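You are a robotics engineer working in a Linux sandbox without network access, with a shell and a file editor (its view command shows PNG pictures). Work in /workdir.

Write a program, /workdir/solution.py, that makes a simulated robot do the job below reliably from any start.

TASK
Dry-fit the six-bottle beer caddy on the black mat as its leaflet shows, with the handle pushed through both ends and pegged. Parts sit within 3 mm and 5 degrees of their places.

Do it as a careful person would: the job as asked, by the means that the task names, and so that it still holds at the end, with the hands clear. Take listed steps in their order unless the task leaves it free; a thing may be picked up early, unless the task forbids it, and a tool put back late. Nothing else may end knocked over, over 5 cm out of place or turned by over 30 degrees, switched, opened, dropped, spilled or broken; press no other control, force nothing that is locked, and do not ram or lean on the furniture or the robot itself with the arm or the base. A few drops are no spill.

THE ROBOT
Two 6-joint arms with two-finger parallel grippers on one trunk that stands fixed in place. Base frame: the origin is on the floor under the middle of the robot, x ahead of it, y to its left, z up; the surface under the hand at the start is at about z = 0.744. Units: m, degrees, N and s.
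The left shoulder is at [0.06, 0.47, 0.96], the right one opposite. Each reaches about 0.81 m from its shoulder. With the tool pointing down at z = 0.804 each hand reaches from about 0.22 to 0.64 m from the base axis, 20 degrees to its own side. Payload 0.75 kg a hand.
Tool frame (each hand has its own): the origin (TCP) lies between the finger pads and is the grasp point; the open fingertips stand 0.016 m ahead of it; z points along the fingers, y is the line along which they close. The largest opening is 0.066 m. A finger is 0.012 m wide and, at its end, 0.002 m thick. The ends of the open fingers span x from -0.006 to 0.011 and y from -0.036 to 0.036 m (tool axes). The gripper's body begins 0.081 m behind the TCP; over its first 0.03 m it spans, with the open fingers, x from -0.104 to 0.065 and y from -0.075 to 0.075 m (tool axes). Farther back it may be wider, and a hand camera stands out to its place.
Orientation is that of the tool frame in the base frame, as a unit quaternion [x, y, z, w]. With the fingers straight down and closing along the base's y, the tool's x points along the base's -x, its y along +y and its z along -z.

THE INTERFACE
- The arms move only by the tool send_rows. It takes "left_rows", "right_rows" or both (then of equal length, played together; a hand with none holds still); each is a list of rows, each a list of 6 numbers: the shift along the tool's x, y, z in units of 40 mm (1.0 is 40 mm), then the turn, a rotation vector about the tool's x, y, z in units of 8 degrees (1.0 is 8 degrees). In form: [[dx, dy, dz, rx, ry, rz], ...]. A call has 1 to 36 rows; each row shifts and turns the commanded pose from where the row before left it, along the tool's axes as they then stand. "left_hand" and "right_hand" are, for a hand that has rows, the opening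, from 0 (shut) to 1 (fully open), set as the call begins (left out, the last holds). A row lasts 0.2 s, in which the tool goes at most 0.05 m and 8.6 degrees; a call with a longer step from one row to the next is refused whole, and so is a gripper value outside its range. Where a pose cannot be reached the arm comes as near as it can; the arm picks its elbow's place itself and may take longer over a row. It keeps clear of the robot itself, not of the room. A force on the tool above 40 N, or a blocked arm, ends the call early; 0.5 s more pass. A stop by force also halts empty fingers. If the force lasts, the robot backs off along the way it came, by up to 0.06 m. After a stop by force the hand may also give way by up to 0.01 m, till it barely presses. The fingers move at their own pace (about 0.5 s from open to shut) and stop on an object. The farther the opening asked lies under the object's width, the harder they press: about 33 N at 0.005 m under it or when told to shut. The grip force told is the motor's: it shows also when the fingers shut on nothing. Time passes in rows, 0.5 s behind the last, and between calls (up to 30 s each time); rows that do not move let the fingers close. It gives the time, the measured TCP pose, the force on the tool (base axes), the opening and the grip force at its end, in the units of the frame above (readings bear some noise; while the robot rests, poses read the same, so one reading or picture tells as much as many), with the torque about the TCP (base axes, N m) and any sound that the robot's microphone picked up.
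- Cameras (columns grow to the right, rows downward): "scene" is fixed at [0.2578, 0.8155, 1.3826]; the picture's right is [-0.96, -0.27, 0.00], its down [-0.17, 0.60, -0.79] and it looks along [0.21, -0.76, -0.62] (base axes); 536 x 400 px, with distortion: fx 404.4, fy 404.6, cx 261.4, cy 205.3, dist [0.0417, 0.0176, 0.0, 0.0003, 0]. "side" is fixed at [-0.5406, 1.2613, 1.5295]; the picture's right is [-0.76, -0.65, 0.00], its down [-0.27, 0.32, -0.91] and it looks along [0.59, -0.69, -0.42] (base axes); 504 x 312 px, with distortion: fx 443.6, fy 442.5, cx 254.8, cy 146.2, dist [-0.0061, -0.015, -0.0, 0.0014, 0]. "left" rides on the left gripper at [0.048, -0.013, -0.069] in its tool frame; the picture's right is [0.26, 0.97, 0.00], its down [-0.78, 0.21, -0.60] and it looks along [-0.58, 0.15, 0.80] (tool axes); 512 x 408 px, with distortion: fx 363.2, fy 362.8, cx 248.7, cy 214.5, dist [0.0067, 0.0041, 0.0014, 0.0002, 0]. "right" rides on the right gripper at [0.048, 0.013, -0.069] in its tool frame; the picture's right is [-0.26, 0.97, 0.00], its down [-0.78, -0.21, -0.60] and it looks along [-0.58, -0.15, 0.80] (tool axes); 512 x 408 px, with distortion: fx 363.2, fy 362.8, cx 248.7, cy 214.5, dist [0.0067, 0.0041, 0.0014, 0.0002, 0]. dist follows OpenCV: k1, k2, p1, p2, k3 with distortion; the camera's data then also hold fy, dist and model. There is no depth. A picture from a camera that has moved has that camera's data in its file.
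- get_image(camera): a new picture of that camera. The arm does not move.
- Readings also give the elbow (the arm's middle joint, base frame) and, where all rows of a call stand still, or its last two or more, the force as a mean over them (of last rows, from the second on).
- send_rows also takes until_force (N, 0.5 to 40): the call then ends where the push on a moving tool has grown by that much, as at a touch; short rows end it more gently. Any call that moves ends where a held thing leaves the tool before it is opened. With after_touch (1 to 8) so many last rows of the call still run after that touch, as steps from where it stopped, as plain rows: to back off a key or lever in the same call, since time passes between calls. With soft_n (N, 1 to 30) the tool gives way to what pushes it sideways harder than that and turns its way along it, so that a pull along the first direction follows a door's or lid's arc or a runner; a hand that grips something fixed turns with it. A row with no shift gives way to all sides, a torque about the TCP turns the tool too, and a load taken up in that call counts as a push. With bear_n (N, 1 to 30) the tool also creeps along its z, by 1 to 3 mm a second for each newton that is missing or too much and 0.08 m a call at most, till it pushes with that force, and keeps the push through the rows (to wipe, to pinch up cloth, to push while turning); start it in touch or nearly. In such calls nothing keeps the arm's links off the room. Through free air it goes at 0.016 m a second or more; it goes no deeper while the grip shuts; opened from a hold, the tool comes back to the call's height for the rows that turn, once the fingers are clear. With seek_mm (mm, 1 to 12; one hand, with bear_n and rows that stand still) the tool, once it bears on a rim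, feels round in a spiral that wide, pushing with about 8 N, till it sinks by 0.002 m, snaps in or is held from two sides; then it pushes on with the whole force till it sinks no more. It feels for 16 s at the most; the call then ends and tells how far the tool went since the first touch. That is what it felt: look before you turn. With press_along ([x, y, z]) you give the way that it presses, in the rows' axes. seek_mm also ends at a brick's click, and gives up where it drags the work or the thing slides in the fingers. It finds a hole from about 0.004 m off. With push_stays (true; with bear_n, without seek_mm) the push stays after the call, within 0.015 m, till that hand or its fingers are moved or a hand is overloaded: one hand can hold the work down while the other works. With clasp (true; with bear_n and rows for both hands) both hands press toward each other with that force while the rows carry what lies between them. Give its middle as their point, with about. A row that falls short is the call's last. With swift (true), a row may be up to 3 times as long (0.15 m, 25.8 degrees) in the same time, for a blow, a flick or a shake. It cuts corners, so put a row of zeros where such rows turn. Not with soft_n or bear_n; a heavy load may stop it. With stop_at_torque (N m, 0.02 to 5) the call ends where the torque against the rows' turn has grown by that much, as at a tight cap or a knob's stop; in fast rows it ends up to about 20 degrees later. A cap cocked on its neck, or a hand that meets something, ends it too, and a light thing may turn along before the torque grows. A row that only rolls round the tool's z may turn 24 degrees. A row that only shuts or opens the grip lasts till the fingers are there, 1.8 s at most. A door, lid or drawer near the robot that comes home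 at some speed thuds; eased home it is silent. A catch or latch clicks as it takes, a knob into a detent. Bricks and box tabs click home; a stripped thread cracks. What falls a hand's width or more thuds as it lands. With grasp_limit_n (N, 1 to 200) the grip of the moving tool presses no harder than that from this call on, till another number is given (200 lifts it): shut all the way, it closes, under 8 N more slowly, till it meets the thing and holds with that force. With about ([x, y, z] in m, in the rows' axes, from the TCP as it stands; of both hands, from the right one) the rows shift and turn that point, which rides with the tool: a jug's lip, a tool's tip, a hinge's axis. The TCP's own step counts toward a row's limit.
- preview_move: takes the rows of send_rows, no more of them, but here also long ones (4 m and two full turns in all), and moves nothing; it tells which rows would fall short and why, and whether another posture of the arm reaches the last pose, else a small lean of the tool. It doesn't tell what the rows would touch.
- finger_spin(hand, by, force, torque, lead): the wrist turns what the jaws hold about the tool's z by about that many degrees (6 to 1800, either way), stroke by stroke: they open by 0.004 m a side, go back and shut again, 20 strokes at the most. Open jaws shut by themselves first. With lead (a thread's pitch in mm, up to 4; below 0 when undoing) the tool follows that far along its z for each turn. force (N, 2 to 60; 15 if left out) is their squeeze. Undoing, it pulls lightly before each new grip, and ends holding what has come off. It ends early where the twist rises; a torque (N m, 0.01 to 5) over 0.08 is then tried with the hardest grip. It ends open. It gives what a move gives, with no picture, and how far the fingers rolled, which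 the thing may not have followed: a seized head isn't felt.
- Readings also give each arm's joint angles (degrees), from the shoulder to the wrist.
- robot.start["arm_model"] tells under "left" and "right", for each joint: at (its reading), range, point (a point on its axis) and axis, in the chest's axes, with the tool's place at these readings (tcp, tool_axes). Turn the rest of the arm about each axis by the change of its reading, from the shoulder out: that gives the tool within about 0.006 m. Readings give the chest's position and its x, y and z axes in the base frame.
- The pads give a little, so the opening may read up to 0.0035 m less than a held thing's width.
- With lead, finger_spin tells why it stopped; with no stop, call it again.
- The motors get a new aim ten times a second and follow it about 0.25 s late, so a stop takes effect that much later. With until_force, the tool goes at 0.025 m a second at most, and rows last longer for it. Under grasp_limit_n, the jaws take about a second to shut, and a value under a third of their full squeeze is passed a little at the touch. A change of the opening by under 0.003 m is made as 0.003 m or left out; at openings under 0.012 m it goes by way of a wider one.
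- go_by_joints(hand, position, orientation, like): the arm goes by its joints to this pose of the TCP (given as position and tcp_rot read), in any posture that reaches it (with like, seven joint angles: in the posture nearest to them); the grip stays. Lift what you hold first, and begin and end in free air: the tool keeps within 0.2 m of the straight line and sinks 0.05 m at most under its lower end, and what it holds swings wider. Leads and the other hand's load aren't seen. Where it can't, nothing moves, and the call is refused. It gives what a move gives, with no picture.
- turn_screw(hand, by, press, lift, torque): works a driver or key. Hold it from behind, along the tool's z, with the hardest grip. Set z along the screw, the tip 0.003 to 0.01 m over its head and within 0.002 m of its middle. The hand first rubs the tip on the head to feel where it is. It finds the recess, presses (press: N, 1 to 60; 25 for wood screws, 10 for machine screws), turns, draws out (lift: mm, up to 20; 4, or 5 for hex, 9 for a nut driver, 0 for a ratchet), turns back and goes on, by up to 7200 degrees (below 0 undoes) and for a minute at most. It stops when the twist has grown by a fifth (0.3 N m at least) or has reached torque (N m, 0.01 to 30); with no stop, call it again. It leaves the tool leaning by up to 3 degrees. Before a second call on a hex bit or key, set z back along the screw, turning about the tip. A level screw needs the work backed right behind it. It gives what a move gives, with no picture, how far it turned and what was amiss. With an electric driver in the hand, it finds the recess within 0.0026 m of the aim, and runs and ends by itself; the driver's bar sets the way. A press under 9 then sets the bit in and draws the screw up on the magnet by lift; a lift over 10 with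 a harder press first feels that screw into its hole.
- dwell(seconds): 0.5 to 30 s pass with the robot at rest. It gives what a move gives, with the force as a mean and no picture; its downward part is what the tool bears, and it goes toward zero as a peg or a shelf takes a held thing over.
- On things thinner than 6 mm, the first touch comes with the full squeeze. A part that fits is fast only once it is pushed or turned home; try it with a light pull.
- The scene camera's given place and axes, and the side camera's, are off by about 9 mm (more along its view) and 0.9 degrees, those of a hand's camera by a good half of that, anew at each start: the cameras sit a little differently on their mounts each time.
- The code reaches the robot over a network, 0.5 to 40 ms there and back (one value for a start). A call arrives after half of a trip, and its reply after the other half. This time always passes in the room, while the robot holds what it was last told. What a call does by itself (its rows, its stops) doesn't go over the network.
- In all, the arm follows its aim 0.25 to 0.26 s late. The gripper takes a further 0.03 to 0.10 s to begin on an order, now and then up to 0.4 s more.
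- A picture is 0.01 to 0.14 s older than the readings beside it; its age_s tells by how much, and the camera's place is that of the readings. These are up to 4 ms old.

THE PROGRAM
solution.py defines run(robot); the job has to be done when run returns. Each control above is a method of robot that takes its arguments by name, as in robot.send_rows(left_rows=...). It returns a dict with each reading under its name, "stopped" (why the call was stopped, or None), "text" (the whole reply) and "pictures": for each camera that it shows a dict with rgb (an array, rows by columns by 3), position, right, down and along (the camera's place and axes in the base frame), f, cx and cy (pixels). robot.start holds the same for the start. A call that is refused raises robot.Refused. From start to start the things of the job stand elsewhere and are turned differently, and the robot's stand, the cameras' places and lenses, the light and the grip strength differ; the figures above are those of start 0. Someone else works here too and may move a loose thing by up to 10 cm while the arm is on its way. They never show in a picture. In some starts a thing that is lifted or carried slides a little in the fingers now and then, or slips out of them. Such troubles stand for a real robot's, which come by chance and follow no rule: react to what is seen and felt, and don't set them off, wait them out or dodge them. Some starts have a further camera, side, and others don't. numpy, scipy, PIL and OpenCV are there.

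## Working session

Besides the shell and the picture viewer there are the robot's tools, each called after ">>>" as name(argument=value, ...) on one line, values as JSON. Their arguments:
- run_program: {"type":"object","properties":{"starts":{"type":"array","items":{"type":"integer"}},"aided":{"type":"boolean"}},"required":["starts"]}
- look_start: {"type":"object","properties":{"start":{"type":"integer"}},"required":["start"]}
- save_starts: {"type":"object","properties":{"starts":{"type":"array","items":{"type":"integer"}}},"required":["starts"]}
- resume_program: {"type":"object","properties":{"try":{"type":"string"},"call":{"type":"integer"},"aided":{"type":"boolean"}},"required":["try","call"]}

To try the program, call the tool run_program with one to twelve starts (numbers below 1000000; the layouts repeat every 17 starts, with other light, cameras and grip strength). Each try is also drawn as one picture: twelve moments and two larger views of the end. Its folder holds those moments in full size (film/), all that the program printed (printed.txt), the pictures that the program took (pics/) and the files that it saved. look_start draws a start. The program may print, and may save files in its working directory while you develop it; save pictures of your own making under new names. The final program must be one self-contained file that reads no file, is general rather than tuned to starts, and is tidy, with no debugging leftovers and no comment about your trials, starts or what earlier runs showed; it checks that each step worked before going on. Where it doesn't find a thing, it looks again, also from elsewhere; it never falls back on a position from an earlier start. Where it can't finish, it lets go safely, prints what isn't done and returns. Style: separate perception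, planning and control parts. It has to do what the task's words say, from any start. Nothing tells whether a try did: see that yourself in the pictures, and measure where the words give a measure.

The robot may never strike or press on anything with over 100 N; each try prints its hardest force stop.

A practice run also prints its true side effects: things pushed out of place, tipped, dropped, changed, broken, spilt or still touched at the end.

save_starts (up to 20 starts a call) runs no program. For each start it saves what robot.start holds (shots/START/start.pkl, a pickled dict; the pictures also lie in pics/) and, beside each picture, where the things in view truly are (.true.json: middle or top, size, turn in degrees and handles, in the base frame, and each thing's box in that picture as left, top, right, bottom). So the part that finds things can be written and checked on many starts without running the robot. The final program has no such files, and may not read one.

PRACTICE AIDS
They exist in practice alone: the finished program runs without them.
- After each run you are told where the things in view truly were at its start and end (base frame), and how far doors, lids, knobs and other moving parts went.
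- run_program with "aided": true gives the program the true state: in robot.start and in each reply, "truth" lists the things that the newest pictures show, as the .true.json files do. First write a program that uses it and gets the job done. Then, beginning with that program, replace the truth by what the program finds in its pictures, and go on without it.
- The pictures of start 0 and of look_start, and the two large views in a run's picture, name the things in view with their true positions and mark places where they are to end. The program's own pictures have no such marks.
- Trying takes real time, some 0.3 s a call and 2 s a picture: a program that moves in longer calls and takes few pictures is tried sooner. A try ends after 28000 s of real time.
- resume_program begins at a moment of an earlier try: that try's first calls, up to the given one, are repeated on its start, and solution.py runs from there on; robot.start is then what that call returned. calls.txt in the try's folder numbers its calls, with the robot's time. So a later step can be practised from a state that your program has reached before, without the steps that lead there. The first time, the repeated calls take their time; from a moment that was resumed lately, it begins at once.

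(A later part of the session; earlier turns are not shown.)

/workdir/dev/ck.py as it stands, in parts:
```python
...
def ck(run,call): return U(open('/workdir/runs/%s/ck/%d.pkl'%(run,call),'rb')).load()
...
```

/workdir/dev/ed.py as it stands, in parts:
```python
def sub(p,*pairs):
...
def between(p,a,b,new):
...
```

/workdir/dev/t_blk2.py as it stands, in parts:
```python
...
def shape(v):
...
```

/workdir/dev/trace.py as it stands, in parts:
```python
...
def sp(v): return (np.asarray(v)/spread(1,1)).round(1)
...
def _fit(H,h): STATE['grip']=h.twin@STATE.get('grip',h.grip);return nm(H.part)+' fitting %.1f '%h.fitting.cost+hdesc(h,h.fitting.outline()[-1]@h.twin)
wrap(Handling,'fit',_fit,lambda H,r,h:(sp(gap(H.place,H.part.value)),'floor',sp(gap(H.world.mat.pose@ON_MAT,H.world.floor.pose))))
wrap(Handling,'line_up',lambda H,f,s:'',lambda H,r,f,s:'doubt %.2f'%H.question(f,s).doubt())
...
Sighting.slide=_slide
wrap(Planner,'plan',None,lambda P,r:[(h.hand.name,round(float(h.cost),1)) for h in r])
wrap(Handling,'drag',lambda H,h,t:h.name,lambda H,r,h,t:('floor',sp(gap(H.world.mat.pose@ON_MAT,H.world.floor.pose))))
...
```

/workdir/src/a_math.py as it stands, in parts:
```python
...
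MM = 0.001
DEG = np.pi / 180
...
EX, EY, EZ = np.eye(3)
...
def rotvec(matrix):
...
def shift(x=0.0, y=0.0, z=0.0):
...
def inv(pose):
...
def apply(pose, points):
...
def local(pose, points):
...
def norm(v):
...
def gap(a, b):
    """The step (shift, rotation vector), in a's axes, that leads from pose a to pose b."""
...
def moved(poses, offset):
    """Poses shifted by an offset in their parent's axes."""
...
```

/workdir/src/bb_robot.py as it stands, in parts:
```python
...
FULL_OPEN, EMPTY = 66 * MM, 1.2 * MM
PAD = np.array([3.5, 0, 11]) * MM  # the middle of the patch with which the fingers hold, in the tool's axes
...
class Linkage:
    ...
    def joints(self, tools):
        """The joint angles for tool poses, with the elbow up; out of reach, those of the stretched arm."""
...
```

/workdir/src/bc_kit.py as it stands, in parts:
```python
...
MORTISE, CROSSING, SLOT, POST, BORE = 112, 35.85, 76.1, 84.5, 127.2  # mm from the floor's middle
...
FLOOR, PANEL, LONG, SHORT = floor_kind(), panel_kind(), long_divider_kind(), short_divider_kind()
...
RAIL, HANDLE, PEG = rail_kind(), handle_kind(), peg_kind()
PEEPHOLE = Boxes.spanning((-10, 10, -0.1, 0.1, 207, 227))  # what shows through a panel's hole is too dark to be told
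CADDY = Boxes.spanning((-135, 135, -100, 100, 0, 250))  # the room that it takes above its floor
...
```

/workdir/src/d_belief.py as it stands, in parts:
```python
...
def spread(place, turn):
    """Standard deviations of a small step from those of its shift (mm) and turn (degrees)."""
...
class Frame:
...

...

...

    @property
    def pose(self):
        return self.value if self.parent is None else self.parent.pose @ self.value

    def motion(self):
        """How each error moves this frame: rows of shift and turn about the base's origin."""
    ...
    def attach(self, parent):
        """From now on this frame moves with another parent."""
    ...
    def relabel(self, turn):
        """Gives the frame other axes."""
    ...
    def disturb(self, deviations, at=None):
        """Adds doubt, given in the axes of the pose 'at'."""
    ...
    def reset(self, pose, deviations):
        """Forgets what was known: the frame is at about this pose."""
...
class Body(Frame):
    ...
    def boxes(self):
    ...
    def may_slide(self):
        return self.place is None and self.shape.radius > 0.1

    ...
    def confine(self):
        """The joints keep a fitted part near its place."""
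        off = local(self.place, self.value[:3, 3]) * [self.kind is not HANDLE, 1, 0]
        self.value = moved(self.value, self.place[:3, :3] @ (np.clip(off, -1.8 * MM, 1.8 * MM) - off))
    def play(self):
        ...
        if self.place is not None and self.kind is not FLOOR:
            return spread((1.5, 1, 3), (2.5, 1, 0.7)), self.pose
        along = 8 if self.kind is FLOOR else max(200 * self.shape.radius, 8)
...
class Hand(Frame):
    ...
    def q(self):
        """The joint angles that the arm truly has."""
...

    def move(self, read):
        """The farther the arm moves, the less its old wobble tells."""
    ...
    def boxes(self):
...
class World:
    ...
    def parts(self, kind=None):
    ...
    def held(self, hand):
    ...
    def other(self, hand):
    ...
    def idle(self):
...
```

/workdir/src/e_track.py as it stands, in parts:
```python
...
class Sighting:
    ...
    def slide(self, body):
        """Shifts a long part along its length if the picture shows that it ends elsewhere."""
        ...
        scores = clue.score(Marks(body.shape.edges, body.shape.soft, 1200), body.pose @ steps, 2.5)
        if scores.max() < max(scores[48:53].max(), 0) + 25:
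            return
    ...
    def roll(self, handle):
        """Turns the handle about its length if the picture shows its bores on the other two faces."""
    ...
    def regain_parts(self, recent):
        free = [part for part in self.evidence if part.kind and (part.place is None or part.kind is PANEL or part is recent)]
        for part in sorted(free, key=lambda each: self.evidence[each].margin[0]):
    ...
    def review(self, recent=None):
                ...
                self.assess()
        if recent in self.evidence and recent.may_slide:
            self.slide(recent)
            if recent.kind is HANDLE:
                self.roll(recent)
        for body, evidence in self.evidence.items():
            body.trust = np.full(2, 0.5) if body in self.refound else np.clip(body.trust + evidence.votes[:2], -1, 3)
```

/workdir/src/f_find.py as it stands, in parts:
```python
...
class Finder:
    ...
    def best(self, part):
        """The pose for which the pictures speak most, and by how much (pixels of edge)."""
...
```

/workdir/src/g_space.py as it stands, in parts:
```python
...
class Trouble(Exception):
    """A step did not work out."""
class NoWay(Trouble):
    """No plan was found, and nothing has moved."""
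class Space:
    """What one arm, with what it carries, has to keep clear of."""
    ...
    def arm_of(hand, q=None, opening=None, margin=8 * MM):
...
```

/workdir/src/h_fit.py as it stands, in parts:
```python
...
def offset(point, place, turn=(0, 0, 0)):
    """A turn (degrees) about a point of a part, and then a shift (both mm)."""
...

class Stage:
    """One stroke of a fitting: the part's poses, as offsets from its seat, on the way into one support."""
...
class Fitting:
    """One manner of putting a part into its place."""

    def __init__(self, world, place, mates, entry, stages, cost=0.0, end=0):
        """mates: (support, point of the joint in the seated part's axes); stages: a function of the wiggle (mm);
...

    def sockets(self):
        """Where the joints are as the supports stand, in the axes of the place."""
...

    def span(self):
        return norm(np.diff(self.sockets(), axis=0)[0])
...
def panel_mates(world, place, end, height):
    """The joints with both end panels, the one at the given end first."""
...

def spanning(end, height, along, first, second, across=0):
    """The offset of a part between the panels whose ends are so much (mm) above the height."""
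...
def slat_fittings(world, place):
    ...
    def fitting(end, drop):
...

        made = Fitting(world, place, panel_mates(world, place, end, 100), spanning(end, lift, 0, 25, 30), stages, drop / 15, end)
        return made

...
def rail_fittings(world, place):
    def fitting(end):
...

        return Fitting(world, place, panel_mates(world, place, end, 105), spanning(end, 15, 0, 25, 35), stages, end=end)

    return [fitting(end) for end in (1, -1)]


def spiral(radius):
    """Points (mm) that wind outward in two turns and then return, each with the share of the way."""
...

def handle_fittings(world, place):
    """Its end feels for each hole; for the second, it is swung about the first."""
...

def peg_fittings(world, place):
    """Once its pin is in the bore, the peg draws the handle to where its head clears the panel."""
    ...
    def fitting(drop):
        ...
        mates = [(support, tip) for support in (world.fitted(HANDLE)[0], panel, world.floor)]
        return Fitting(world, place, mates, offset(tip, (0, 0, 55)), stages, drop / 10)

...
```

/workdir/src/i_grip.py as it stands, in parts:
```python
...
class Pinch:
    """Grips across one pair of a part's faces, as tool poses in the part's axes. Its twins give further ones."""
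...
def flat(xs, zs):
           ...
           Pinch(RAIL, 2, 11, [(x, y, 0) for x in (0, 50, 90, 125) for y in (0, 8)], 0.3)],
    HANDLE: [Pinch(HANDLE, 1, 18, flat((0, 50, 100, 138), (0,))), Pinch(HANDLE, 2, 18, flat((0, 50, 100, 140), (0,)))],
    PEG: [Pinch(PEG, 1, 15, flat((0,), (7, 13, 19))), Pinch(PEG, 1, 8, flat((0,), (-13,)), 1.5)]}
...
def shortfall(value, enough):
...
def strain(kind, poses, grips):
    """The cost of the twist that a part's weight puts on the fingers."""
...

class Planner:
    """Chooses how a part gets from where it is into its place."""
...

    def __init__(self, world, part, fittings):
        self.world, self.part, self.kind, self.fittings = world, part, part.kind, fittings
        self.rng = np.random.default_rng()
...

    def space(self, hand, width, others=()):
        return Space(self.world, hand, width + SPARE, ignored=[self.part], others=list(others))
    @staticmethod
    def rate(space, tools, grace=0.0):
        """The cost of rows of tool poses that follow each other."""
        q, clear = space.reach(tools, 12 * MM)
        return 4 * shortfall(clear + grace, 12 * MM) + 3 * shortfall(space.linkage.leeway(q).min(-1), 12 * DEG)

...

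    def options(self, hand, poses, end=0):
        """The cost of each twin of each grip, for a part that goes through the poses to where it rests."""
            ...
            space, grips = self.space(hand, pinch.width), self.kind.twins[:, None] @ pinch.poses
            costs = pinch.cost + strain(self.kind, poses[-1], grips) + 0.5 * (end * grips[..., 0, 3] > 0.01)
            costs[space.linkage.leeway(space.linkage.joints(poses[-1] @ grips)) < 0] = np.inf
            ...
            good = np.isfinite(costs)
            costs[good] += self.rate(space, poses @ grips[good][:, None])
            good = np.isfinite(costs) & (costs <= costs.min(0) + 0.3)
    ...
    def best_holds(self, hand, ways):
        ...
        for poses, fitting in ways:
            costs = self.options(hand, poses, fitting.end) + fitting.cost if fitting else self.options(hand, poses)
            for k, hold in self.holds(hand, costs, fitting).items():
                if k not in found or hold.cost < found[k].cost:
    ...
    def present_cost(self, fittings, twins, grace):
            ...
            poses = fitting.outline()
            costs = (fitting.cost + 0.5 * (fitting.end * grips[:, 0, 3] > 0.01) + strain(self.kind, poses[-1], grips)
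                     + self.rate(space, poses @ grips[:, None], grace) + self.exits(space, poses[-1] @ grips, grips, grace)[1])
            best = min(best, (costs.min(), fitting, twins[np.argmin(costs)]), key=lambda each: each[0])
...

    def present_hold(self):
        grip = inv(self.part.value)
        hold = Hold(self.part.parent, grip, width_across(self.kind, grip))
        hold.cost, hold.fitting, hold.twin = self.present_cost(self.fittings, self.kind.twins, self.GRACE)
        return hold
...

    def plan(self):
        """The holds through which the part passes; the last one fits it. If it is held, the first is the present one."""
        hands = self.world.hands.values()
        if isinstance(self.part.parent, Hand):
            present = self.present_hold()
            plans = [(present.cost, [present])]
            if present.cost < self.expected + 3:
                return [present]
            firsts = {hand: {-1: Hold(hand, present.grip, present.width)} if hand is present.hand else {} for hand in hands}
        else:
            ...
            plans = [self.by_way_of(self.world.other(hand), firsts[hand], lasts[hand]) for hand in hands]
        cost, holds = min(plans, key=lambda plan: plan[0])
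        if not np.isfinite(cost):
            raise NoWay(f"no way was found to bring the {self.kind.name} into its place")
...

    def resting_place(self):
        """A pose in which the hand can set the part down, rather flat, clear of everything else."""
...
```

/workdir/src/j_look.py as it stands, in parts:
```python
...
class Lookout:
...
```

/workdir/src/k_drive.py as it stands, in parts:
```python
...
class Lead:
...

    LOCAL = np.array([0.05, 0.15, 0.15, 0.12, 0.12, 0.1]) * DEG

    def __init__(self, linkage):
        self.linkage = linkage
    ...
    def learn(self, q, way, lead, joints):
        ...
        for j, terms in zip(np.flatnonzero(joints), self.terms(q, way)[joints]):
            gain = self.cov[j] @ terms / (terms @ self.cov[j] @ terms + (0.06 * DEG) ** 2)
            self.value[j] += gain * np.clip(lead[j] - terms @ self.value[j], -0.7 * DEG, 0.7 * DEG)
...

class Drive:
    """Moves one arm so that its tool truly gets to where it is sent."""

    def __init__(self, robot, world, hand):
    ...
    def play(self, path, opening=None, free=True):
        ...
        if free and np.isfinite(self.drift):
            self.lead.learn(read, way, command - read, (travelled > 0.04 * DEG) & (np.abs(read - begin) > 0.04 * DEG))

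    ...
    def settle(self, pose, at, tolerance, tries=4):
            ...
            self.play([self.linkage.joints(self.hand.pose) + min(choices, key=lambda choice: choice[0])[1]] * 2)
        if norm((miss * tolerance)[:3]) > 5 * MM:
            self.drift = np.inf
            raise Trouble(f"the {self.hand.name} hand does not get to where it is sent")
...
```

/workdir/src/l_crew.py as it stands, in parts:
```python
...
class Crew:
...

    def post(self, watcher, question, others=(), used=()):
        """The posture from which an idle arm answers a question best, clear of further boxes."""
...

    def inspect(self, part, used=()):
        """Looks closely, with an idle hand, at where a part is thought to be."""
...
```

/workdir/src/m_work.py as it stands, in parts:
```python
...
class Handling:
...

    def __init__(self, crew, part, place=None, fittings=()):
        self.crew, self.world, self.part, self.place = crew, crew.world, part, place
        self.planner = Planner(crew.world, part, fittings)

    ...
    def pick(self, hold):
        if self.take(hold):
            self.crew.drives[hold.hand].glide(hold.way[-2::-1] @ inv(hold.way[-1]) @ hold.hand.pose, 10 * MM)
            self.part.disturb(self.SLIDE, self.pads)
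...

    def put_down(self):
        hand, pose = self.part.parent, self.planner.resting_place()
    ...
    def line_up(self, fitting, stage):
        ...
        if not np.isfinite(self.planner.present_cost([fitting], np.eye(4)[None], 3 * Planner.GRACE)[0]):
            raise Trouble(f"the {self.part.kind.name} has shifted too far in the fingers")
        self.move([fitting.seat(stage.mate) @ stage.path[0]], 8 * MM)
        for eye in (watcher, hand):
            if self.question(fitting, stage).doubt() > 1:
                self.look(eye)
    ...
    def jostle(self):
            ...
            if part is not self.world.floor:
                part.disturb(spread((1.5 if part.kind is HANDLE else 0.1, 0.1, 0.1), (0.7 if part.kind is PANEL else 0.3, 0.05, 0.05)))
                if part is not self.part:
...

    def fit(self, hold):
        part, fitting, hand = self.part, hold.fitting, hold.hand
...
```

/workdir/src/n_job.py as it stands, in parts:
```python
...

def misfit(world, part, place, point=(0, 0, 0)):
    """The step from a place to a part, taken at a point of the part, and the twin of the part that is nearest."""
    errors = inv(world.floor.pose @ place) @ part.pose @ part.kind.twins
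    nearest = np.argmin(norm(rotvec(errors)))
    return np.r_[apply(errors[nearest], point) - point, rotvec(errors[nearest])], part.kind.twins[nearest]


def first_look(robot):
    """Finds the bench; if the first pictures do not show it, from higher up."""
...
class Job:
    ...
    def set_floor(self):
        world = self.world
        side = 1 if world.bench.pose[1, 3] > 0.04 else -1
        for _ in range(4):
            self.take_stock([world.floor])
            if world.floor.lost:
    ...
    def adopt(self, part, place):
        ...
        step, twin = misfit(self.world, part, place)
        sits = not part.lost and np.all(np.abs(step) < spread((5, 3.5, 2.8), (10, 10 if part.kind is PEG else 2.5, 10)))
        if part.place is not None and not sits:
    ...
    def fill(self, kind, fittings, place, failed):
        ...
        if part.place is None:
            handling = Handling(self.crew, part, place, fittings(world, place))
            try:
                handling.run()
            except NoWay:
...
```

```bash
cd /workdir && sed -n 1,112p src/bb_robot.py | grep -n "def joints" -A38 && grep -n "def reach" -A22 src/g_space.py && sed -n 1,40p src/g_space.py && sed -n 20,100p src/j_look.py
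```

```text
86:    def joints(self, tools):
87-        """The joint angles for tool poses, with the elbow up; out of reach, those of the stretched arm."""
88-        wrist = tools[..., :3, 3] - tools[..., :3, 2] * self.HAND - self.shoulder
89-        upper, kink = norm(self.UPPER), np.arctan2(self.UPPER[0], self.UPPER[2])
90-        bend = np.arccos(np.clip((norm(wrist) ** 2 - upper ** 2 - self.FOREARM ** 2) / (2 * upper * self.FOREARM), -1, 1))
91-        swing = np.arctan2(wrist[..., 1], wrist[..., 0])
92-        lean = (np.arctan2(norm(wrist[..., :2]), wrist[..., 2])
93-                - np.arctan2(self.FOREARM * np.sin(bend), upper + self.FOREARM * np.cos(bend)))
94-        rest = np.swapaxes(rz(swing) @ ry(lean + bend), -1, -2) @ tools[..., :3, :3]
95-        return np.stack([swing, lean - kink, bend + kink, np.arctan2(rest[..., 1, 2], rest[..., 0, 2]),
96-                         np.arccos(np.clip(rest[..., 2, 2], -1, 1)),
97-                         np.arctan2(rest[..., 2, 1], -rest[..., 2, 0])], -1) * self.signs
98-
99-    def leeway(self, q):
100-        """How far the joints are from the nearest of their limits; negative beyond."""
101-        return np.minimum(q - self.LIMITS[:, 0], self.LIMITS[:, 1] - q).min(-1)
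102-
103-    def hand(self, opening):
104-        """The gripper's boxes, in the tool's axes."""
105-        return Boxes.join([self.palm.grown(2 * MM), *[FINGERS[side].boxes.at(shift(y=side * opening / 2)) for side in FINGERS]])
106-
107-    def links(self, q):
108-        return Boxes.join([boxes.at(pose) for boxes, pose in zip(self.LINKS, self.frames(q))])
109-
110-
111-TRUNK = Boxes.spanning((-300, 188, -620, 620, 700, 836), (-260, -140, -60, 60, 836, 1700), (-200, 40, -110, 110, 1450, 1700),
112-                       (-30, 150, 380, 560, 836, 915), (-30, 150, -560, -380, 836, 915))
46:    def reach(self, tools, enough=SAFE):
47-        """For rows of tool poses that follow each other: the joint angles, and the least clearance of each row."""
48-        q = self.linkage.joints(tools)
49-        good = np.all(self.linkage.leeway(q) > 0, -1) & np.all(np.abs(np.diff(q, axis=-2)) < 40 * DEG, (-1, -2))
50-        clear = np.full(good.shape, -1.0)
51-        if good.any():
52-            clear[good] = self.clearance(q[good], enough).min(-1)
53-        return q, clear
54-
55-    def length(self, a, b):
56-        return norm((b - a) * self.sweep)
57-
58-    def route(self, start, goal, patience=1500):
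59-        """Corners of a free way in joint space. Near its ends the way may be as narrow as they are."""
60-        ends = np.array([start, goal])
61-        floors = np.minimum(self.clearance(ends), self.SAFE)
62-        if floors[1] < 0:
63-            raise NoWay("the goal is not free")
64-        floors = floors - 0.3 * np.abs(floors) - 0.2 * MM
65-        rng = np.random.default_rng(0)
66-
67-        def free_part(a, b):
68-            """The last free point on the line from a to b."""


# ---------------------------------------------------------------- planning: free space and ways through it

class Trouble(Exception):
    """A step did not work out."""


class NoWay(Trouble):
    """No plan was found, and nothing has moved."""


class Space:
    """What one arm, with what it carries, has to keep clear of."""

    SWEEP = np.array([0.65, 0.65, 0.5, 0.22, 0.3, 0.16])  # about how far each joint moves the hand, m per radian
    SAFE = 25 * MM

    def __init__(self, world, hand, opening=None, load=None, ignored=(), others=None):
        """load: (part, its pose in the tool's axes); others: boxes in the place of the other arm."""
        self.linkage = hand.linkage
        self.gripper = hand.linkage.hand(hand.opening if opening is None else opening)
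        self.load = load and load[0].shape.boxes.at(load[1])
        self.sweep = self.SWEEP + (norm(self.load.poses[:, :3, 3]) + norm(self.load.halves)).max() * 0.6 if load else self.SWEEP
        ignored = [*ignored, load and load[0]]
        things = [body.boxes.grown(world.slack(body)) for body in world.present() if body not in ignored]
        bench = Boxes.join([TABLE, SURROUNDINGS.grown(5 * MM), *[STRAYS] * world.searching]).at(world.bench.pose)
        self.obstacles = Boxes.join([TRUNK, bench, *things, *([self.arm_of(world.other(hand))] if others is None else others)])

    @staticmethod
    def arm_of(hand, q=None, opening=None, margin=8 * MM):
        q = hand.q if q is None else q
        gripper = hand.linkage.hand(hand.opening if opening is None else opening)
        return Boxes.join([hand.linkage.links(q).grown(margin), gripper.at(hand.linkage.tool(q)).grown(margin)])

    def clearance(self, q, enough=SAFE):
        """The least gap that the arm and its load keep; -1 beyond the joints' limits."""
        upper, fore, wrist, tool = self.linkage.frames(q)
        upper, fore, wrist = (boxes.at(pose) for boxes, pose in zip(Linkage.LINKS, (upper, fore, wrist)))
        carried = Boxes.join([self.gripper, self.load] if self.load else [self.gripper]).at(tool)

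@contextmanager
def supposing(world, hand, q):
    """Lets the world be, for a while, as if the arm stood at these joint angles."""
    saved, read = world.belief.save(), hand.parent.read
    hand.move(hand.reading_for(q))
    try:
        yield
    finally:
        world.belief.restore(saved)
        hand.parent.read = read


@contextmanager
def doubting(world, part):
    """Lets the world be, for a while, as if a part were only roughly known."""
    saved, lost, part.lost = world.belief.save(), part.lost, False
    part.disturb(spread(4, 4))
    try:
        yield
    finally:
        world.belief.restore(saved)
        part.lost = lost


class Lookout:
    """Finds the posture from which a hand's camera tells the most."""

    def __init__(self, world, hand, used=()):
        """used: places of cameras whose lines of sight are to be avoided."""
        self.world, self.hand, self.camera, self.used = world, hand, world.cameras[hand.name], used
        self.rng = np.random.default_rng()

    def eyes(self, point, ranges, number=8000):
        """Camera poses all around a point that look at it."""
        sights = unit(self.rng.normal(size=(number, 3)))
        sights[:, 2] = 0.1 - np.abs(sights[:, 2])
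        along = unit(sights + self.rng.normal(0, 0.12, (number, 3)))
        right = unit(np.cross(along, self.rng.normal(size=(number, 3))))
        return frame(np.stack([right, np.cross(along, right), along], 2), point - sights * self.rng.uniform(*ranges, (number, 1)))

    def postures(self, space, eyes, point, count):
        """Free postures for some of the camera poses, rather those that are near the point and have it in plain sight."""
        q = self.hand.linkage.joints(eyes @ inv(self.camera.value))
        fresh = np.all([unit(eyes[:, :3, 3] - point) @ unit(place - point) < np.cos(28 * DEG) for place in self.used], 0)
        rows = np.flatnonzero((self.hand.linkage.leeway(q) > 4 * DEG) & fresh)[:1200]
        rows = rows[space.clearance(q[rows]) >= 0.8 * space.SAFE]
        screens = Boxes.join([Space.arm_of(self.world.other(self.hand), margin=0), *[body.boxes for body in self.world.present()]])
        places = eyes[rows, :3, 3]
        ends = point + 0.02 * unit(places - point)
        hidden = [screens.entry(place, end[None])[0] < 1 for place, end in zip(places[:300], ends)]
        costs = (space.length(self.hand.q, q[rows]) * 0.5 + 4 * norm(places - point) + self.rng.exponential(0.4, len(rows)))[:300]
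        return q[rows[np.argsort(costs + 0.7 * np.array(hidden))[:count]]]

    def promise(self, question):
        """The doubt that a picture from the present posture would leave."""
        sighting = Sighting(self.world, self.hand.name, self.world.pictures[self.hand.name])
        seen = sighting.stretches(question.bodies, spacing=24, margin=15)
        if len(seen) < 3:
            return question.doubt()
        return question.doubt(self.world.belief.narrowed(seen.rows, sighting.worth(seen, 0.7)))

    def best(self, space, question):
        """The best posture for a question, and the doubt that it leaves."""
        may_stay = space.clearance(self.hand.q) >= 0.6 * space.SAFE and not self.used
        found = [(np.log(self.promise(question)), self.hand.q)] if may_stay else []
        eyes = self.eyes(question.point, (0.13, 0.38))
        for count in (20, 12):
            for q in self.postures(space, eyes, question.point, count):
                effort = 0.1 + 0.15 * space.length(self.hand.q, q)
                with supposing(self.world, self.hand, q):
                    found.append((np.log(self.promise(question)) + effort, q))
            if not found:
                raise NoWay("there is no place to look from")
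            found.sort(key=lambda each: each[0])
            steps = self.rng.normal(size=(150, 6)) * spread(25, 8)
            eyes = self.hand.linkage.tool(found[0][1]) @ self.camera.value @ frame(Rotation.from_rotvec(steps[:, 3:]).as_matrix(), steps[:, :3])
        return found[0][1], np.exp(found[0][0])

    def widest(self, space, unseen):
        """The posture that shows the most of what has not been seen yet, and how much that is."""
```

```bash
cd /workdir && cat > /tmp/e1.py <<'E'
exec(open('/workdir/dev/ed.py').read())
# ---- fittings
between('src/h_fit.py','    def __init__(self, world, place, mates, entry','    def sockets','''    begun = False  # it begins with the part in a joint
    halfway = False  # it ends before the part is in its place
    leeway = np.inf  # how far the first support may stand from its own place
    care = 0.4  # how much a steady arm matters

    def __init__(self, world, place, mates, entry, stages, cost=0.0, shun=np.zeros_like):
        """mates: (support, point of the joint in the seated part's axes); stages: a function of the wiggle (mm);
        shun: the cost of holding the part, as a function of where (mm) along it."""
        self.world, self.place, self.entry, self.stages, self.cost, self.shun = world, place, entry, stages, cost, shun
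        self.mates = [(support, np.array(point) * MM) for support, point in mates]

''')
sub('src/h_fit.py','''class Stage:''','''def misfit(world, part, place, point=(0, 0, 0)):
    """The step from a place to a part, taken at a point of the part, and the twin of the part that is nearest."""
    errors = inv(world.floor.pose @ place) @ part.pose @ part.kind.twins
    nearest = np.argmin(norm(rotvec(errors)))
    return np.r_[apply(errors[nearest], point) - point, rotvec(errors[nearest])], part.kind.twins[nearest]


class Stage:''',
'''def spanning(end,''','''def away_from(end):
    return lambda x: 0.5 * (end * x > 10)


def spanning(end,''',
'stages, drop / 15, end)','stages, drop / 15,\n                       away_from(end))','stages, end=end)\n\n    return [fitting(end) for end in (1, -1)]\n\n\ndef spiral','stages, shun=away_from(end))\n\n    return [fitting(end) for end in (1, -1)]\n\n\ndef spiral',
'return Fitting(world, place, mates, offset(tip, (0, 0, 55)), stages, drop / 10)','''made = Fitting(world, place, mates, offset(tip, (0, 0, 55)), stages, drop / 10)
        made.leeway, made.care = 4.5 * MM, 1.5
        return made''')
between('src/h_fit.py','def handle_fittings','def peg_fittings','''class Threading(Fitting):
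    """The handle on its way through both panels, with one end ahead. Its poses are told by where (mm) that tip has reached."""

    SEATED, BALANCED = 147.3, 147.3 - MORTISE
    care = 1.2

    def __init__(self, world, place, end, reached, stages, shun):
        first, second = panel_mates(world, place, -end, 216.1)
        self.end, self.reached = end, reached
        super().__init__(world, place, [first, (world.floor, (0, 0, 0)), second], self.pose(reached), stages, shun=shun)

    def pose(self, reached, across=0, up=0):
        """Once it is well through the first hole, the tip moves aside by a swing about that."""
        end, along = self.end, self.end * (reached - self.SEATED)
        if reached < 0:
            return offset((0, 0, 0), (along, across, up + 0.75))
        return offset((-end * MORTISE - along, 0, 0), (along, 0, 0.75), end * np.array([0, -up, across]) / (reached + MORTISE) / DEG)

    def through(self, mate, face, wiggle):
        """The tip feels for the hole in a panel's face and goes through it."""
        feeling = [self.pose(face + 1.5 + 2.5 * share, across, up) for across, up, share in spiral(wiggle)]
        path = [self.pose(face - 6), *feeling, self.pose(face + 9)]
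        return [Stage(mate, spread((2.5, 0.35, 0.35), 0.6), path, 4, self.end * EX), *self.onward(mate, (face + 9, face + 19), 5)]

    def onward(self, mate, stops, slack):
        return [Stage(mate, None, [self.pose(a), self.pose(b)], slack, self.end * EX, 9) for a, b in zip(stops, stops[1:])]


class FirstHole(Threading):
    """The handle is pushed through one panel until it balances there."""

    halfway = True

    def __init__(self, world, place, end):
        def stages(wiggle):
            return [*self.through(0, -118, wiggle), *self.onward(0, (-99, -70, -20), 9), *self.onward(0, (-20, self.BALANCED), 5)]

        super().__init__(world, place, end, -150, stages, lambda x: np.abs(x) / 100)


class SecondHole(Threading):
    """Held near its tip, the handle is led through the other panel, and is then set in the middle."""

    begun = True

    def __init__(self, world, place, along):
        def stages(wiggle):
            centring = Stage(1, spread((0.8, 3, 3), 3), [self.pose(self.SEATED)] * 2, 2.5, end * EX, 6)
            return [*self.through(2, 106, wiggle), *self.onward(2, (125, 142), 6), centring] if self.reached < 122 else [centring]

        end = -1 if along > 0 else 1
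        super().__init__(world, place, end, self.SEATED - abs(along), stages, lambda x: np.abs(end * x - 78) / 12)


def handle_fittings(world, place):
    handle, = world.parts(HANDLE)
    step = misfit(world, handle, place)[0]
    if np.all(np.abs(step) < spread((160, 25, 25), 15)):
        return [SecondHole(world, place, step[0] / MM)]
    return [FirstHole(world, place, end) for end in (1, -1)]


''')
between('src/n_job.py','def misfit','def first_look','')
# ---- planner
sub('src/i_grip.py','flat((0, 50, 100, 138), (0,))), Pinch(HANDLE, 2, 18, flat((0, 50, 100, 140), (0,)))]','flat((0, 35, 78, 108, 138), (0,))), Pinch(HANDLE, 2, 18, flat((0, 35, 78, 108, 140), (0,)))]',
'''class Planner:''','''def unsteadiness(q):
    """The straighter the elbow, the less truly the arm follows small steps."""
    return 1 / np.sin(np.maximum(q[..., 2] - 11 * DEG, 5 * DEG) / 2)


class Planner:''',
'def __init__(self, world, part, fittings):\n        self.world, self.part, self.kind, self.fittings = world, part, part.kind, fittings',
'def __init__(self, world, part):\n        self.world, self.part, self.kind, self.fittings = world, part, part.kind, []',
'''def rate(space, tools, grace=0.0):''','''def rate(space, tools, grace=0.0, care=0.0):''',
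'''        return 4 * shortfall(clear + grace, 12 * MM) + 3 * shortfall(space.linkage.leeway(q).min(-1), 12 * DEG)''',
'''        return (4 * shortfall(clear + grace, 12 * MM) + 3 * shortfall(space.linkage.leeway(q).min(-1), 12 * DEG)
                + care * unsteadiness(q).mean(-1))''',
'def options(self, hand, poses, end=0):','def options(self, hand, poses, fitting=None):',
"costs = pinch.cost + strain(self.kind, poses[-1], grips) + 0.5 * (end * grips[..., 0, 3] > 0.01)",
"costs = pinch.cost + strain(self.kind, poses[-1], grips) + (fitting.charge(grips) if fitting else 0)",
"costs[good] += self.rate(space, poses @ grips[good][:, None])","costs[good] += self.rate(space, poses @ grips[good][:, None], care=fitting.care if fitting else 0)",
'''            costs = self.options(hand, poses, fitting.end) + fitting.cost if fitting else self.options(hand, poses)
            for k, hold in self.holds(hand, costs, fitting).items():''','''            for k, hold in self.holds(hand, self.options(hand, poses, fitting), fitting).items():''',
'''            costs = (fitting.cost + 0.5 * (fitting.end * grips[:, 0, 3] > 0.01) + strain(self.kind, poses[-1], grips)
                     + self.rate(space, poses @ grips[:, None], grace) + self.exits(space, poses[-1] @ grips, grips, grace)[1])''',
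'''            costs = (fitting.charge(grips) + strain(self.kind, poses[-1], grips) + self.exits(space, poses[-1] @ grips, grips, grace)[1]
                     + self.rate(space, poses @ grips[:, None], grace, fitting.care))''',
'def present_hold(self):','def present_hold(self, twins):','self.present_cost(self.fittings, self.kind.twins, self.GRACE)','self.present_cost(self.fittings, twins, self.GRACE)')
between('src/i_grip.py','    def plan(self):','        if isinstance(self.part.parent, Hand):\n            present','''    def plans_in_place(self):
        """For a part that is already in a joint: its present hold, or else those of the idle hands."""
        self.part.relabel(misfit(self.world, self.part, self.fittings[0].place)[1])
        if isinstance(self.part.parent, Hand):
            holds = [self.present_hold(np.eye(4)[None])]
        else:
            holds = [hold for hand in self.world.idle() for hold in self.last_holds(hand).values()]
        return [(hold.cost, [hold]) for hold in holds]

    def plans_afresh(self):
        hands = self.world.hands.values()
''')
sub('src/i_grip.py','present = self.present_hold()','present = self.present_hold(self.kind.twins)','                return [present]\n','                return plans\n')
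between('src/i_grip.py','        cost, holds = min(plans, key=lambda plan: plan[0])\n        if not np.isfinite(cost)','    def resting_place','''        self.expected = min((hold.cost for each in lasts.values() for hold in each.values()), default=0)
        return plans

    def plan(self, fittings):
        """The holds through which the part passes; the last one fits it. If it is held, the first is the present one."""
        self.fittings = fittings
        plans = self.plans_in_place() if self.begun else self.plans_afresh()
        cost, holds = min(plans, key=lambda plan: plan[0], default=(np.inf, []))
        if not np.isfinite(cost):
            raise NoWay(f"no way was found to bring the {self.kind.name} into its place")
        return holds

''')
sub('src/i_grip.py','''    def space(self, hand, width, others=()):''','''    @property
    def begun(self):
        return any(fitting.begun for fitting in self.fittings)

    def space(self, hand, width, others=()):''')
sub('src/h_fit.py','''    def span(self):''','''    def charge(self, grips):
        return self.cost + self.shun(grips[..., 0, 3] / MM)

    def span(self):''')
# ---- handling
sub('src/m_work.py','''    def __init__(self, crew, part, place=None, fittings=()):
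        self.crew, self.world, self.part, self.place = crew, crew.world, part, place
        self.planner = Planner(crew.world, part, fittings)''','''    def __init__(self, crew, part):
        self.crew, self.world, self.part, self.planner = crew, crew.world, part, Planner(crew.world, part)''',
'        if self.take(hold):\n            self.crew.drives[hold.hand].glide(hold.way','        if self.take(hold) and not self.planner.begun:\n            self.crew.drives[hold.hand].glide(hold.way',
'''            raise Trouble(f"the {self.part.kind.name} has shifted too far in the fingers")
''','''            raise Trouble(f"the {self.part.kind.name} has shifted too far in the fingers")
        if norm(fitting.sockets()[0] - fitting.mates[0][1]) > fitting.leeway:
            raise Trouble(f"the {fitting.mates[0][0].kind.name} has shifted")
''',
'1.5 if part.kind is HANDLE else 0.1, 0.1, 0.1), (0.7 if part.kind is PANEL else 0.3, 0.05, 0.05)))','2.5 if part.kind in SLIDING else 0.1, 0.1, 0.1), (0.7 if part.kind is PANEL else 0.3, 0.05, 0.05)))')
between('src/m_work.py','    def put_down(self):','    def move(self','''    def release(self):
        """Leaves the part loose where it is; it may tip a little."""
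        hand = self.part.parent
        self.part.attach(self.world.bench)
        self.leave(hand, hand.opening + 2 * MM)
        self.part.trust[:] = 0
        self.part.disturb(spread((1.5, 1, 2), (1, 3.5, 1.5)))

    def put_down(self):
        if not (self.part.kind is HANDLE and threaded(self.world)):
            pose = self.planner.resting_place()
            self.carry(moved(pose, 0.06 * EZ))
            self.move([moved(pose, -2 * MM * EZ)], 5 * MM, free=False)
        self.release()

''')
between('src/m_work.py','    def fit(self, hold):',None,'''    def leave_seated(self, hold):
        part, fitting = self.part, hold.fitting
        part.attach(self.world.floor)
        part.place, part.trust[:] = fitting.place, 0
        if part.kind is LONG:
            self.tip_up(hold.hand, fitting.seat(), hold.width)
        self.leave(hold.hand, hold.width)
        self.jostle()
        seat = fitting.seat() @ shift(x=local(fitting.seat(), part.pose[:3, 3])[0] * (part.kind in SLIDING))
        for pose in (seat, part.pose):  # it has slid home, or it has stuck
            part.reset(pose, spread((1.5 if part.kind in SLIDING else 0.5, 0.5, 0.5), (1.5, 0.3, 0.4)))
            if not self.look(self.world.other(hold.hand)).evidence[part].against:
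                return
            part.trust[:] = 0
        part.reset(seat, spread((1, 1, 2), 1.5))

    def fit(self, hold):
        part, fitting = self.part, hold.fitting
        part.relabel(inv(hold.twin))
        outline = fitting.outline()
        if fitting.begun:
            self.move(outline[:1], 6 * MM, free=False)
        else:
            self.carry(outline[0], outline[1::2])
        try:
            self.insert(fitting)
        except Trouble:
            if not (part.lost or fitting.begun):
                self.back_out(fitting)
            raise
        if fitting.halfway:
            self.release()
            self.look(self.world.other(hold.hand))
        else:
            self.leave_seated(hold)

    def run(self, fittings, place):
        for _ in range(14):
            holds = self.planner.plan(fittings(self.world, place))
            if self.part.parent is not holds[0].hand:
                self.pick(holds[0])
            elif len(holds) > 1:
                self.hand_over(*holds)
            else:
                self.fit(holds[0])
            if self.part.place is not None:
                return
        raise NoWay(f"no good grip was found on the {self.part.kind.name}")
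''')
between('src/h_fit.py','def handle_fittings','def peg_fittings','''def threaded(world):
    """Whether the handle is well on its way through the panels."""
    return np.all(np.abs(misfit(world, *world.parts(HANDLE), *HANDLE.places)[0]) < spread((160, 25, 25), 15))


def handle_fittings(world, place):
    if threaded(world):
        return [SecondHole(world, place, misfit(world, *world.parts(HANDLE), place)[0][0] / MM)]
    return [FirstHole(world, place, end) for end in (1, -1)]


''')
# ---- job
sub('src/n_job.py','''        world = self.world
        part = next((part for part in world.parts(kind) if isinstance''','''        world = self.world
        if kind is PEG:
            self.fill(HANDLE, handle_fittings, *HANDLE.places, [])
        part = next((part for part in world.parts(kind) if isinstance''',
'''            handling = Handling(self.crew, part, place, fittings(world, place))
            try:
                handling.run()''','''            for hand in world.hands.values():
                if world.held(hand) not in (None, part):
                    self.crew.rest(hand)
            handling = Handling(self.crew, part)
            try:
                handling.run(fittings, place)''',
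'''        sits = not part.lost and np.all(np.abs(step) < spread((5, 3.5, 2.8), (10, 10 if part.kind is PEG else 2.5, 10)))''',
'''        along, pitch = {HANDLE: (3.5, 2.5), PEG: (20, 10)}.get(part.kind, (5, 2.5))
        sits = not part.lost and np.all(np.abs(step) < spread((along, 3.5, 2.8), (10, pitch, 10)))''')
sub('src/bc_kit.py','PEEPHOLE =','SLIDING = (HANDLE, PEG)  # the parts that can still shift lengthwise when they are fitted\nPEEPHOLE =')
sub('src/d_belief.py','return self.place is None and self.shape.radius > 0.1','return self.kind is HANDLE or (self.place is None and self.shape.radius > 0.1)',
'[self.kind is not HANDLE, 1, 0]','[self.kind not in SLIDING, 1, 0]',
'return spread((1.5, 1, 3), (2.5, 1, 0.7)), self.pose','return spread((5 if self.kind in SLIDING else 1.5, 1, 3), (2.5, 1, 0.7)), self.pose')
sub('src/e_track.py','scores[48:53]','scores[49:52]','part.kind is PANEL or part is recent','part.kind in (PANEL, PEG) or part is recent',
'''        if recent in self.evidence and recent.may_slide:
            self.slide(recent)
            if recent.kind is HANDLE:
                self.roll(recent)
''','''        for body in self.evidence:
            if body.may_slide and (body is recent or body.place is not None):
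                self.slide(body)
                if body.kind is HANDLE and body.place is None:
                    self.roll(body)
''')
between('src/l_crew.py','    def post(self','    def inspect(self','''    def watching_opening(self, watcher):
        return watcher.opening if self.world.held(watcher) else FULL_OPEN

    def post(self, watcher, question, others=(), used=()):
        """The posture from which an arm answers a question best, clear of further boxes."""
        opening, watcher.opening = watcher.opening, self.watching_opening(watcher)
        try:
            space = self.space(watcher, others=[Space.arm_of(self.world.other(watcher)), *others])
            return Lookout(self.world, watcher, used).best(space, question)[0]
        finally:
            watcher.opening = opening

    def stand(self, watcher, q):
        if norm(watcher.q - q) > DEG or watcher.opening < self.watching_opening(watcher) - 5 * MM:
            self.go(watcher, q, None if self.world.held(watcher) else FULL_OPEN)

''')
# ---- drive
sub('src/k_drive.py','''    LOCAL = np.array([0.05, 0.15, 0.15, 0.12, 0.12, 0.1]) * DEG
''','''    LOCAL = np.array([0.05, 0.15, 0.15, 0.12, 0.12, 0.1]) * DEG
    NOISE = np.array([0.06, 0.12, 0.15, 0.08, 0.15, 0.08]) * DEG
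''','(0.06 * DEG) ** 2)','self.NOISE[j] ** 2)',
'''            self.lead.learn(read, way, command - read, (travelled > 0.04 * DEG) & (np.abs(read - begin) > 0.04 * DEG))''',
'''            asked, stuck = travelled > 0.04 * DEG, np.abs(read - begin) < 0.04 * DEG
            self.lead.learn(read, way, command - read, asked & ~stuck)
            self.lead.insist(np.where(asked & stuck, last - read, 0))''',
'''

class Drive:''','''
    def insist(self, lags):
        """Joints that have stuck get more lead."""
        self.value[:, -1] += np.clip(0.7 * lags, -0.3 * DEG, 0.3 * DEG)


class Drive:''','> 5 * MM:\n            self.drift','> 9 * MM:\n            self.drift')
sub('dev/trace.py',"lambda H,r,h:(sp(gap(H.place,H.part.value)),","lambda H,r,h:(sp(misfit(H.world,H.part,h.fitting.place)[0]),","lambda P,r:[(h.hand.name","lambda P,r,f:[(h.hand.name")
E
python3 /tmp/e1.py && grep -n "Handling(\|Planner(" src/*.py && grep -n "\.end\b" src/*.py && cat > dev/t_plan.py <<'E'
exec(open('/workdir/dev/ck.py').read())
def hdesc(h,pose):
    T=pose@h.grip;return '%s c%s tilt %.0f head %.0f q%s cost %.1f'%(h.hand.name,(apply(h.grip,PAD)/MM).round(0),np.arccos(-T[2,2])/DEG,np.arctan2(T[1,2],T[0,2])/DEG,(h.hand.linkage.joints(T)/DEG).round(0),h.cost)
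run=sys.argv[1];cares=eval(sys.argv[2])
for call in map(int,sys.argv[3:]):
    J,k=ck(run,call);W=J.world;_,kind,fittings,place,_=J.steps()[k];part=J.choose(kind,[])
    print(call,kind.name,(place[:3,3]/MM).round())
    for care in cares:
        F=fittings(W,place)
        if care is not None:
            for f in F: f.care=care
        P=Planner(W,part);t=time.time();holds=P.plan(F)
        lasts=sorted([h for hand in W.hands.values() for h in P.last_holds(hand).values()],key=lambda h:h.cost)
        h=holds[-1]
        if h.fitting is None: h=[x for x in P.last_holds(h.hand).items() if np.allclose(np.abs(apply(x[1].grip,PAD)),np.abs(apply(h.grip,PAD)),atol=1e-4) and np.allclose(np.abs(x[1].grip[:3,:3]),np.abs(h.grip[:3,:3]),atol=1e-3)];h=min((x[1] for x in h),key=lambda x:x.cost) if h else lasts[0]
        print('  care',care,len(holds),'holds; chosen',hdesc(h,h.fitting.outline()[-1]),'f%.1f'%h.fitting.cost,'| best',hdesc(lasts[0],lasts[0].fitting.outline()[-1]),'%.0fs'%(time.time()-t))
E
grep CHECKPOINT runs/024_start52/log.txt | awk '{print $NF}' | tr '\n' ' '; python3 dev/t_plan.py 024_start52 "[0,1.2]" 683 764 $(grep "CHECKPOINT 17" runs/024_start52/log.txt | awk '{print $NF}')
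```

```text
src/m_work.py:11:        self.crew, self.world, self.part, self.planner = crew, crew.world, part, Planner(crew.world, part)
src/n_job.py:78:                    Handling(self.crew, world.floor).drag(world.hands[hand], target)
src/n_job.py:120:            handling = Handling(self.crew, part)
src/n_job.py:141:                Handling(self.crew, self.world.held(hand)).put_down()
src/h_fit.py:183:        self.end, self.reached = end, reached
src/h_fit.py:188:        end, along = self.end, self.end * (reached - self.SEATED)
src/h_fit.py:197:        return [Stage(mate, spread((2.5, 0.35, 0.35), 0.6), path, 4, self.end * EX), *self.onward(mate, (face + 9, face + 19), 5)]
src/h_fit.py:200:        return [Stage(mate, None, [self.pose(a), self.pose(b)], slack, self.end * EX, 9) for a, b in zip(stops, stops[1:])]
0 14 78 114 156 184 210 248 318 341 395 417 472 565 629 683 764 795 860 683 handle [  0.   0. 216.]
  care 0 1 holds; chosen right c[35.  0.  0.] tilt 15 head 87 q[ 29.  46.  33.  13.  92. -57.] cost 0.4 f0.0 | best right c[35.  0.  0.] tilt 30 head 87 q[ 24.  37.  54.  27.  76. -66.] cost 0.4 1s
  care 1.2 1 holds; chosen right c[35.  0.  0.] tilt 38 head 87 q[ 22.  34.  61.  36.  71. -73.] cost 2.8 f0.0 | best right c[35.  0.  0.] tilt 90 head 4 q[  47.   29.  107. -128.   59. -123.] cost 2.1 1s
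764 peg [127.   0. 225.]
  care 0 1 holds; chosen right c[ 0. -0. 19.] tilt 38 head 87 q[ 24.  36.  51.  34.  76. -66.] cost 1.0 f1.0 | best right c[ 0. -0. 19.] tilt 38 head 87 q[ 24.  36.  51.  34.  76. -66.] cost 1.0 2s
  care 1.2 2 holds; chosen right c[ 0.  0. 19.] tilt 112 head -63 q[  52.   81.   11. -114.  114.   82.] cost 4.5 f1.0 | best right c[ 0.  0. 19.] tilt 60 head 87 q[18. 32. 71. 63. 65. 89.] cost 3.6 2s
795 peg [-127.    0.  225.]
  care 0 1 holds; chosen left c[ 0.  0. 19.] tilt 52 head -93 q[ 20.  42.  47.  51.  77. -79.] cost 1.1 f1.0 | best left c[ 0.  0. 19.] tilt 52 head -93 q[ 20.  42.  47.  51.  77. -79.] cost 1.1 2s
  care 1.2 1 holds; chosen left c[ 0.  0. 19.] tilt 105 head -78 q[  18.   42.   84.  120.   77. -134.] cost 4.0 f1.0 | best left c[ 0.  0. 19.] tilt 105 head -78 q[  18.   42.   84.  120.   77. -134.] cost 4.0 2s
```

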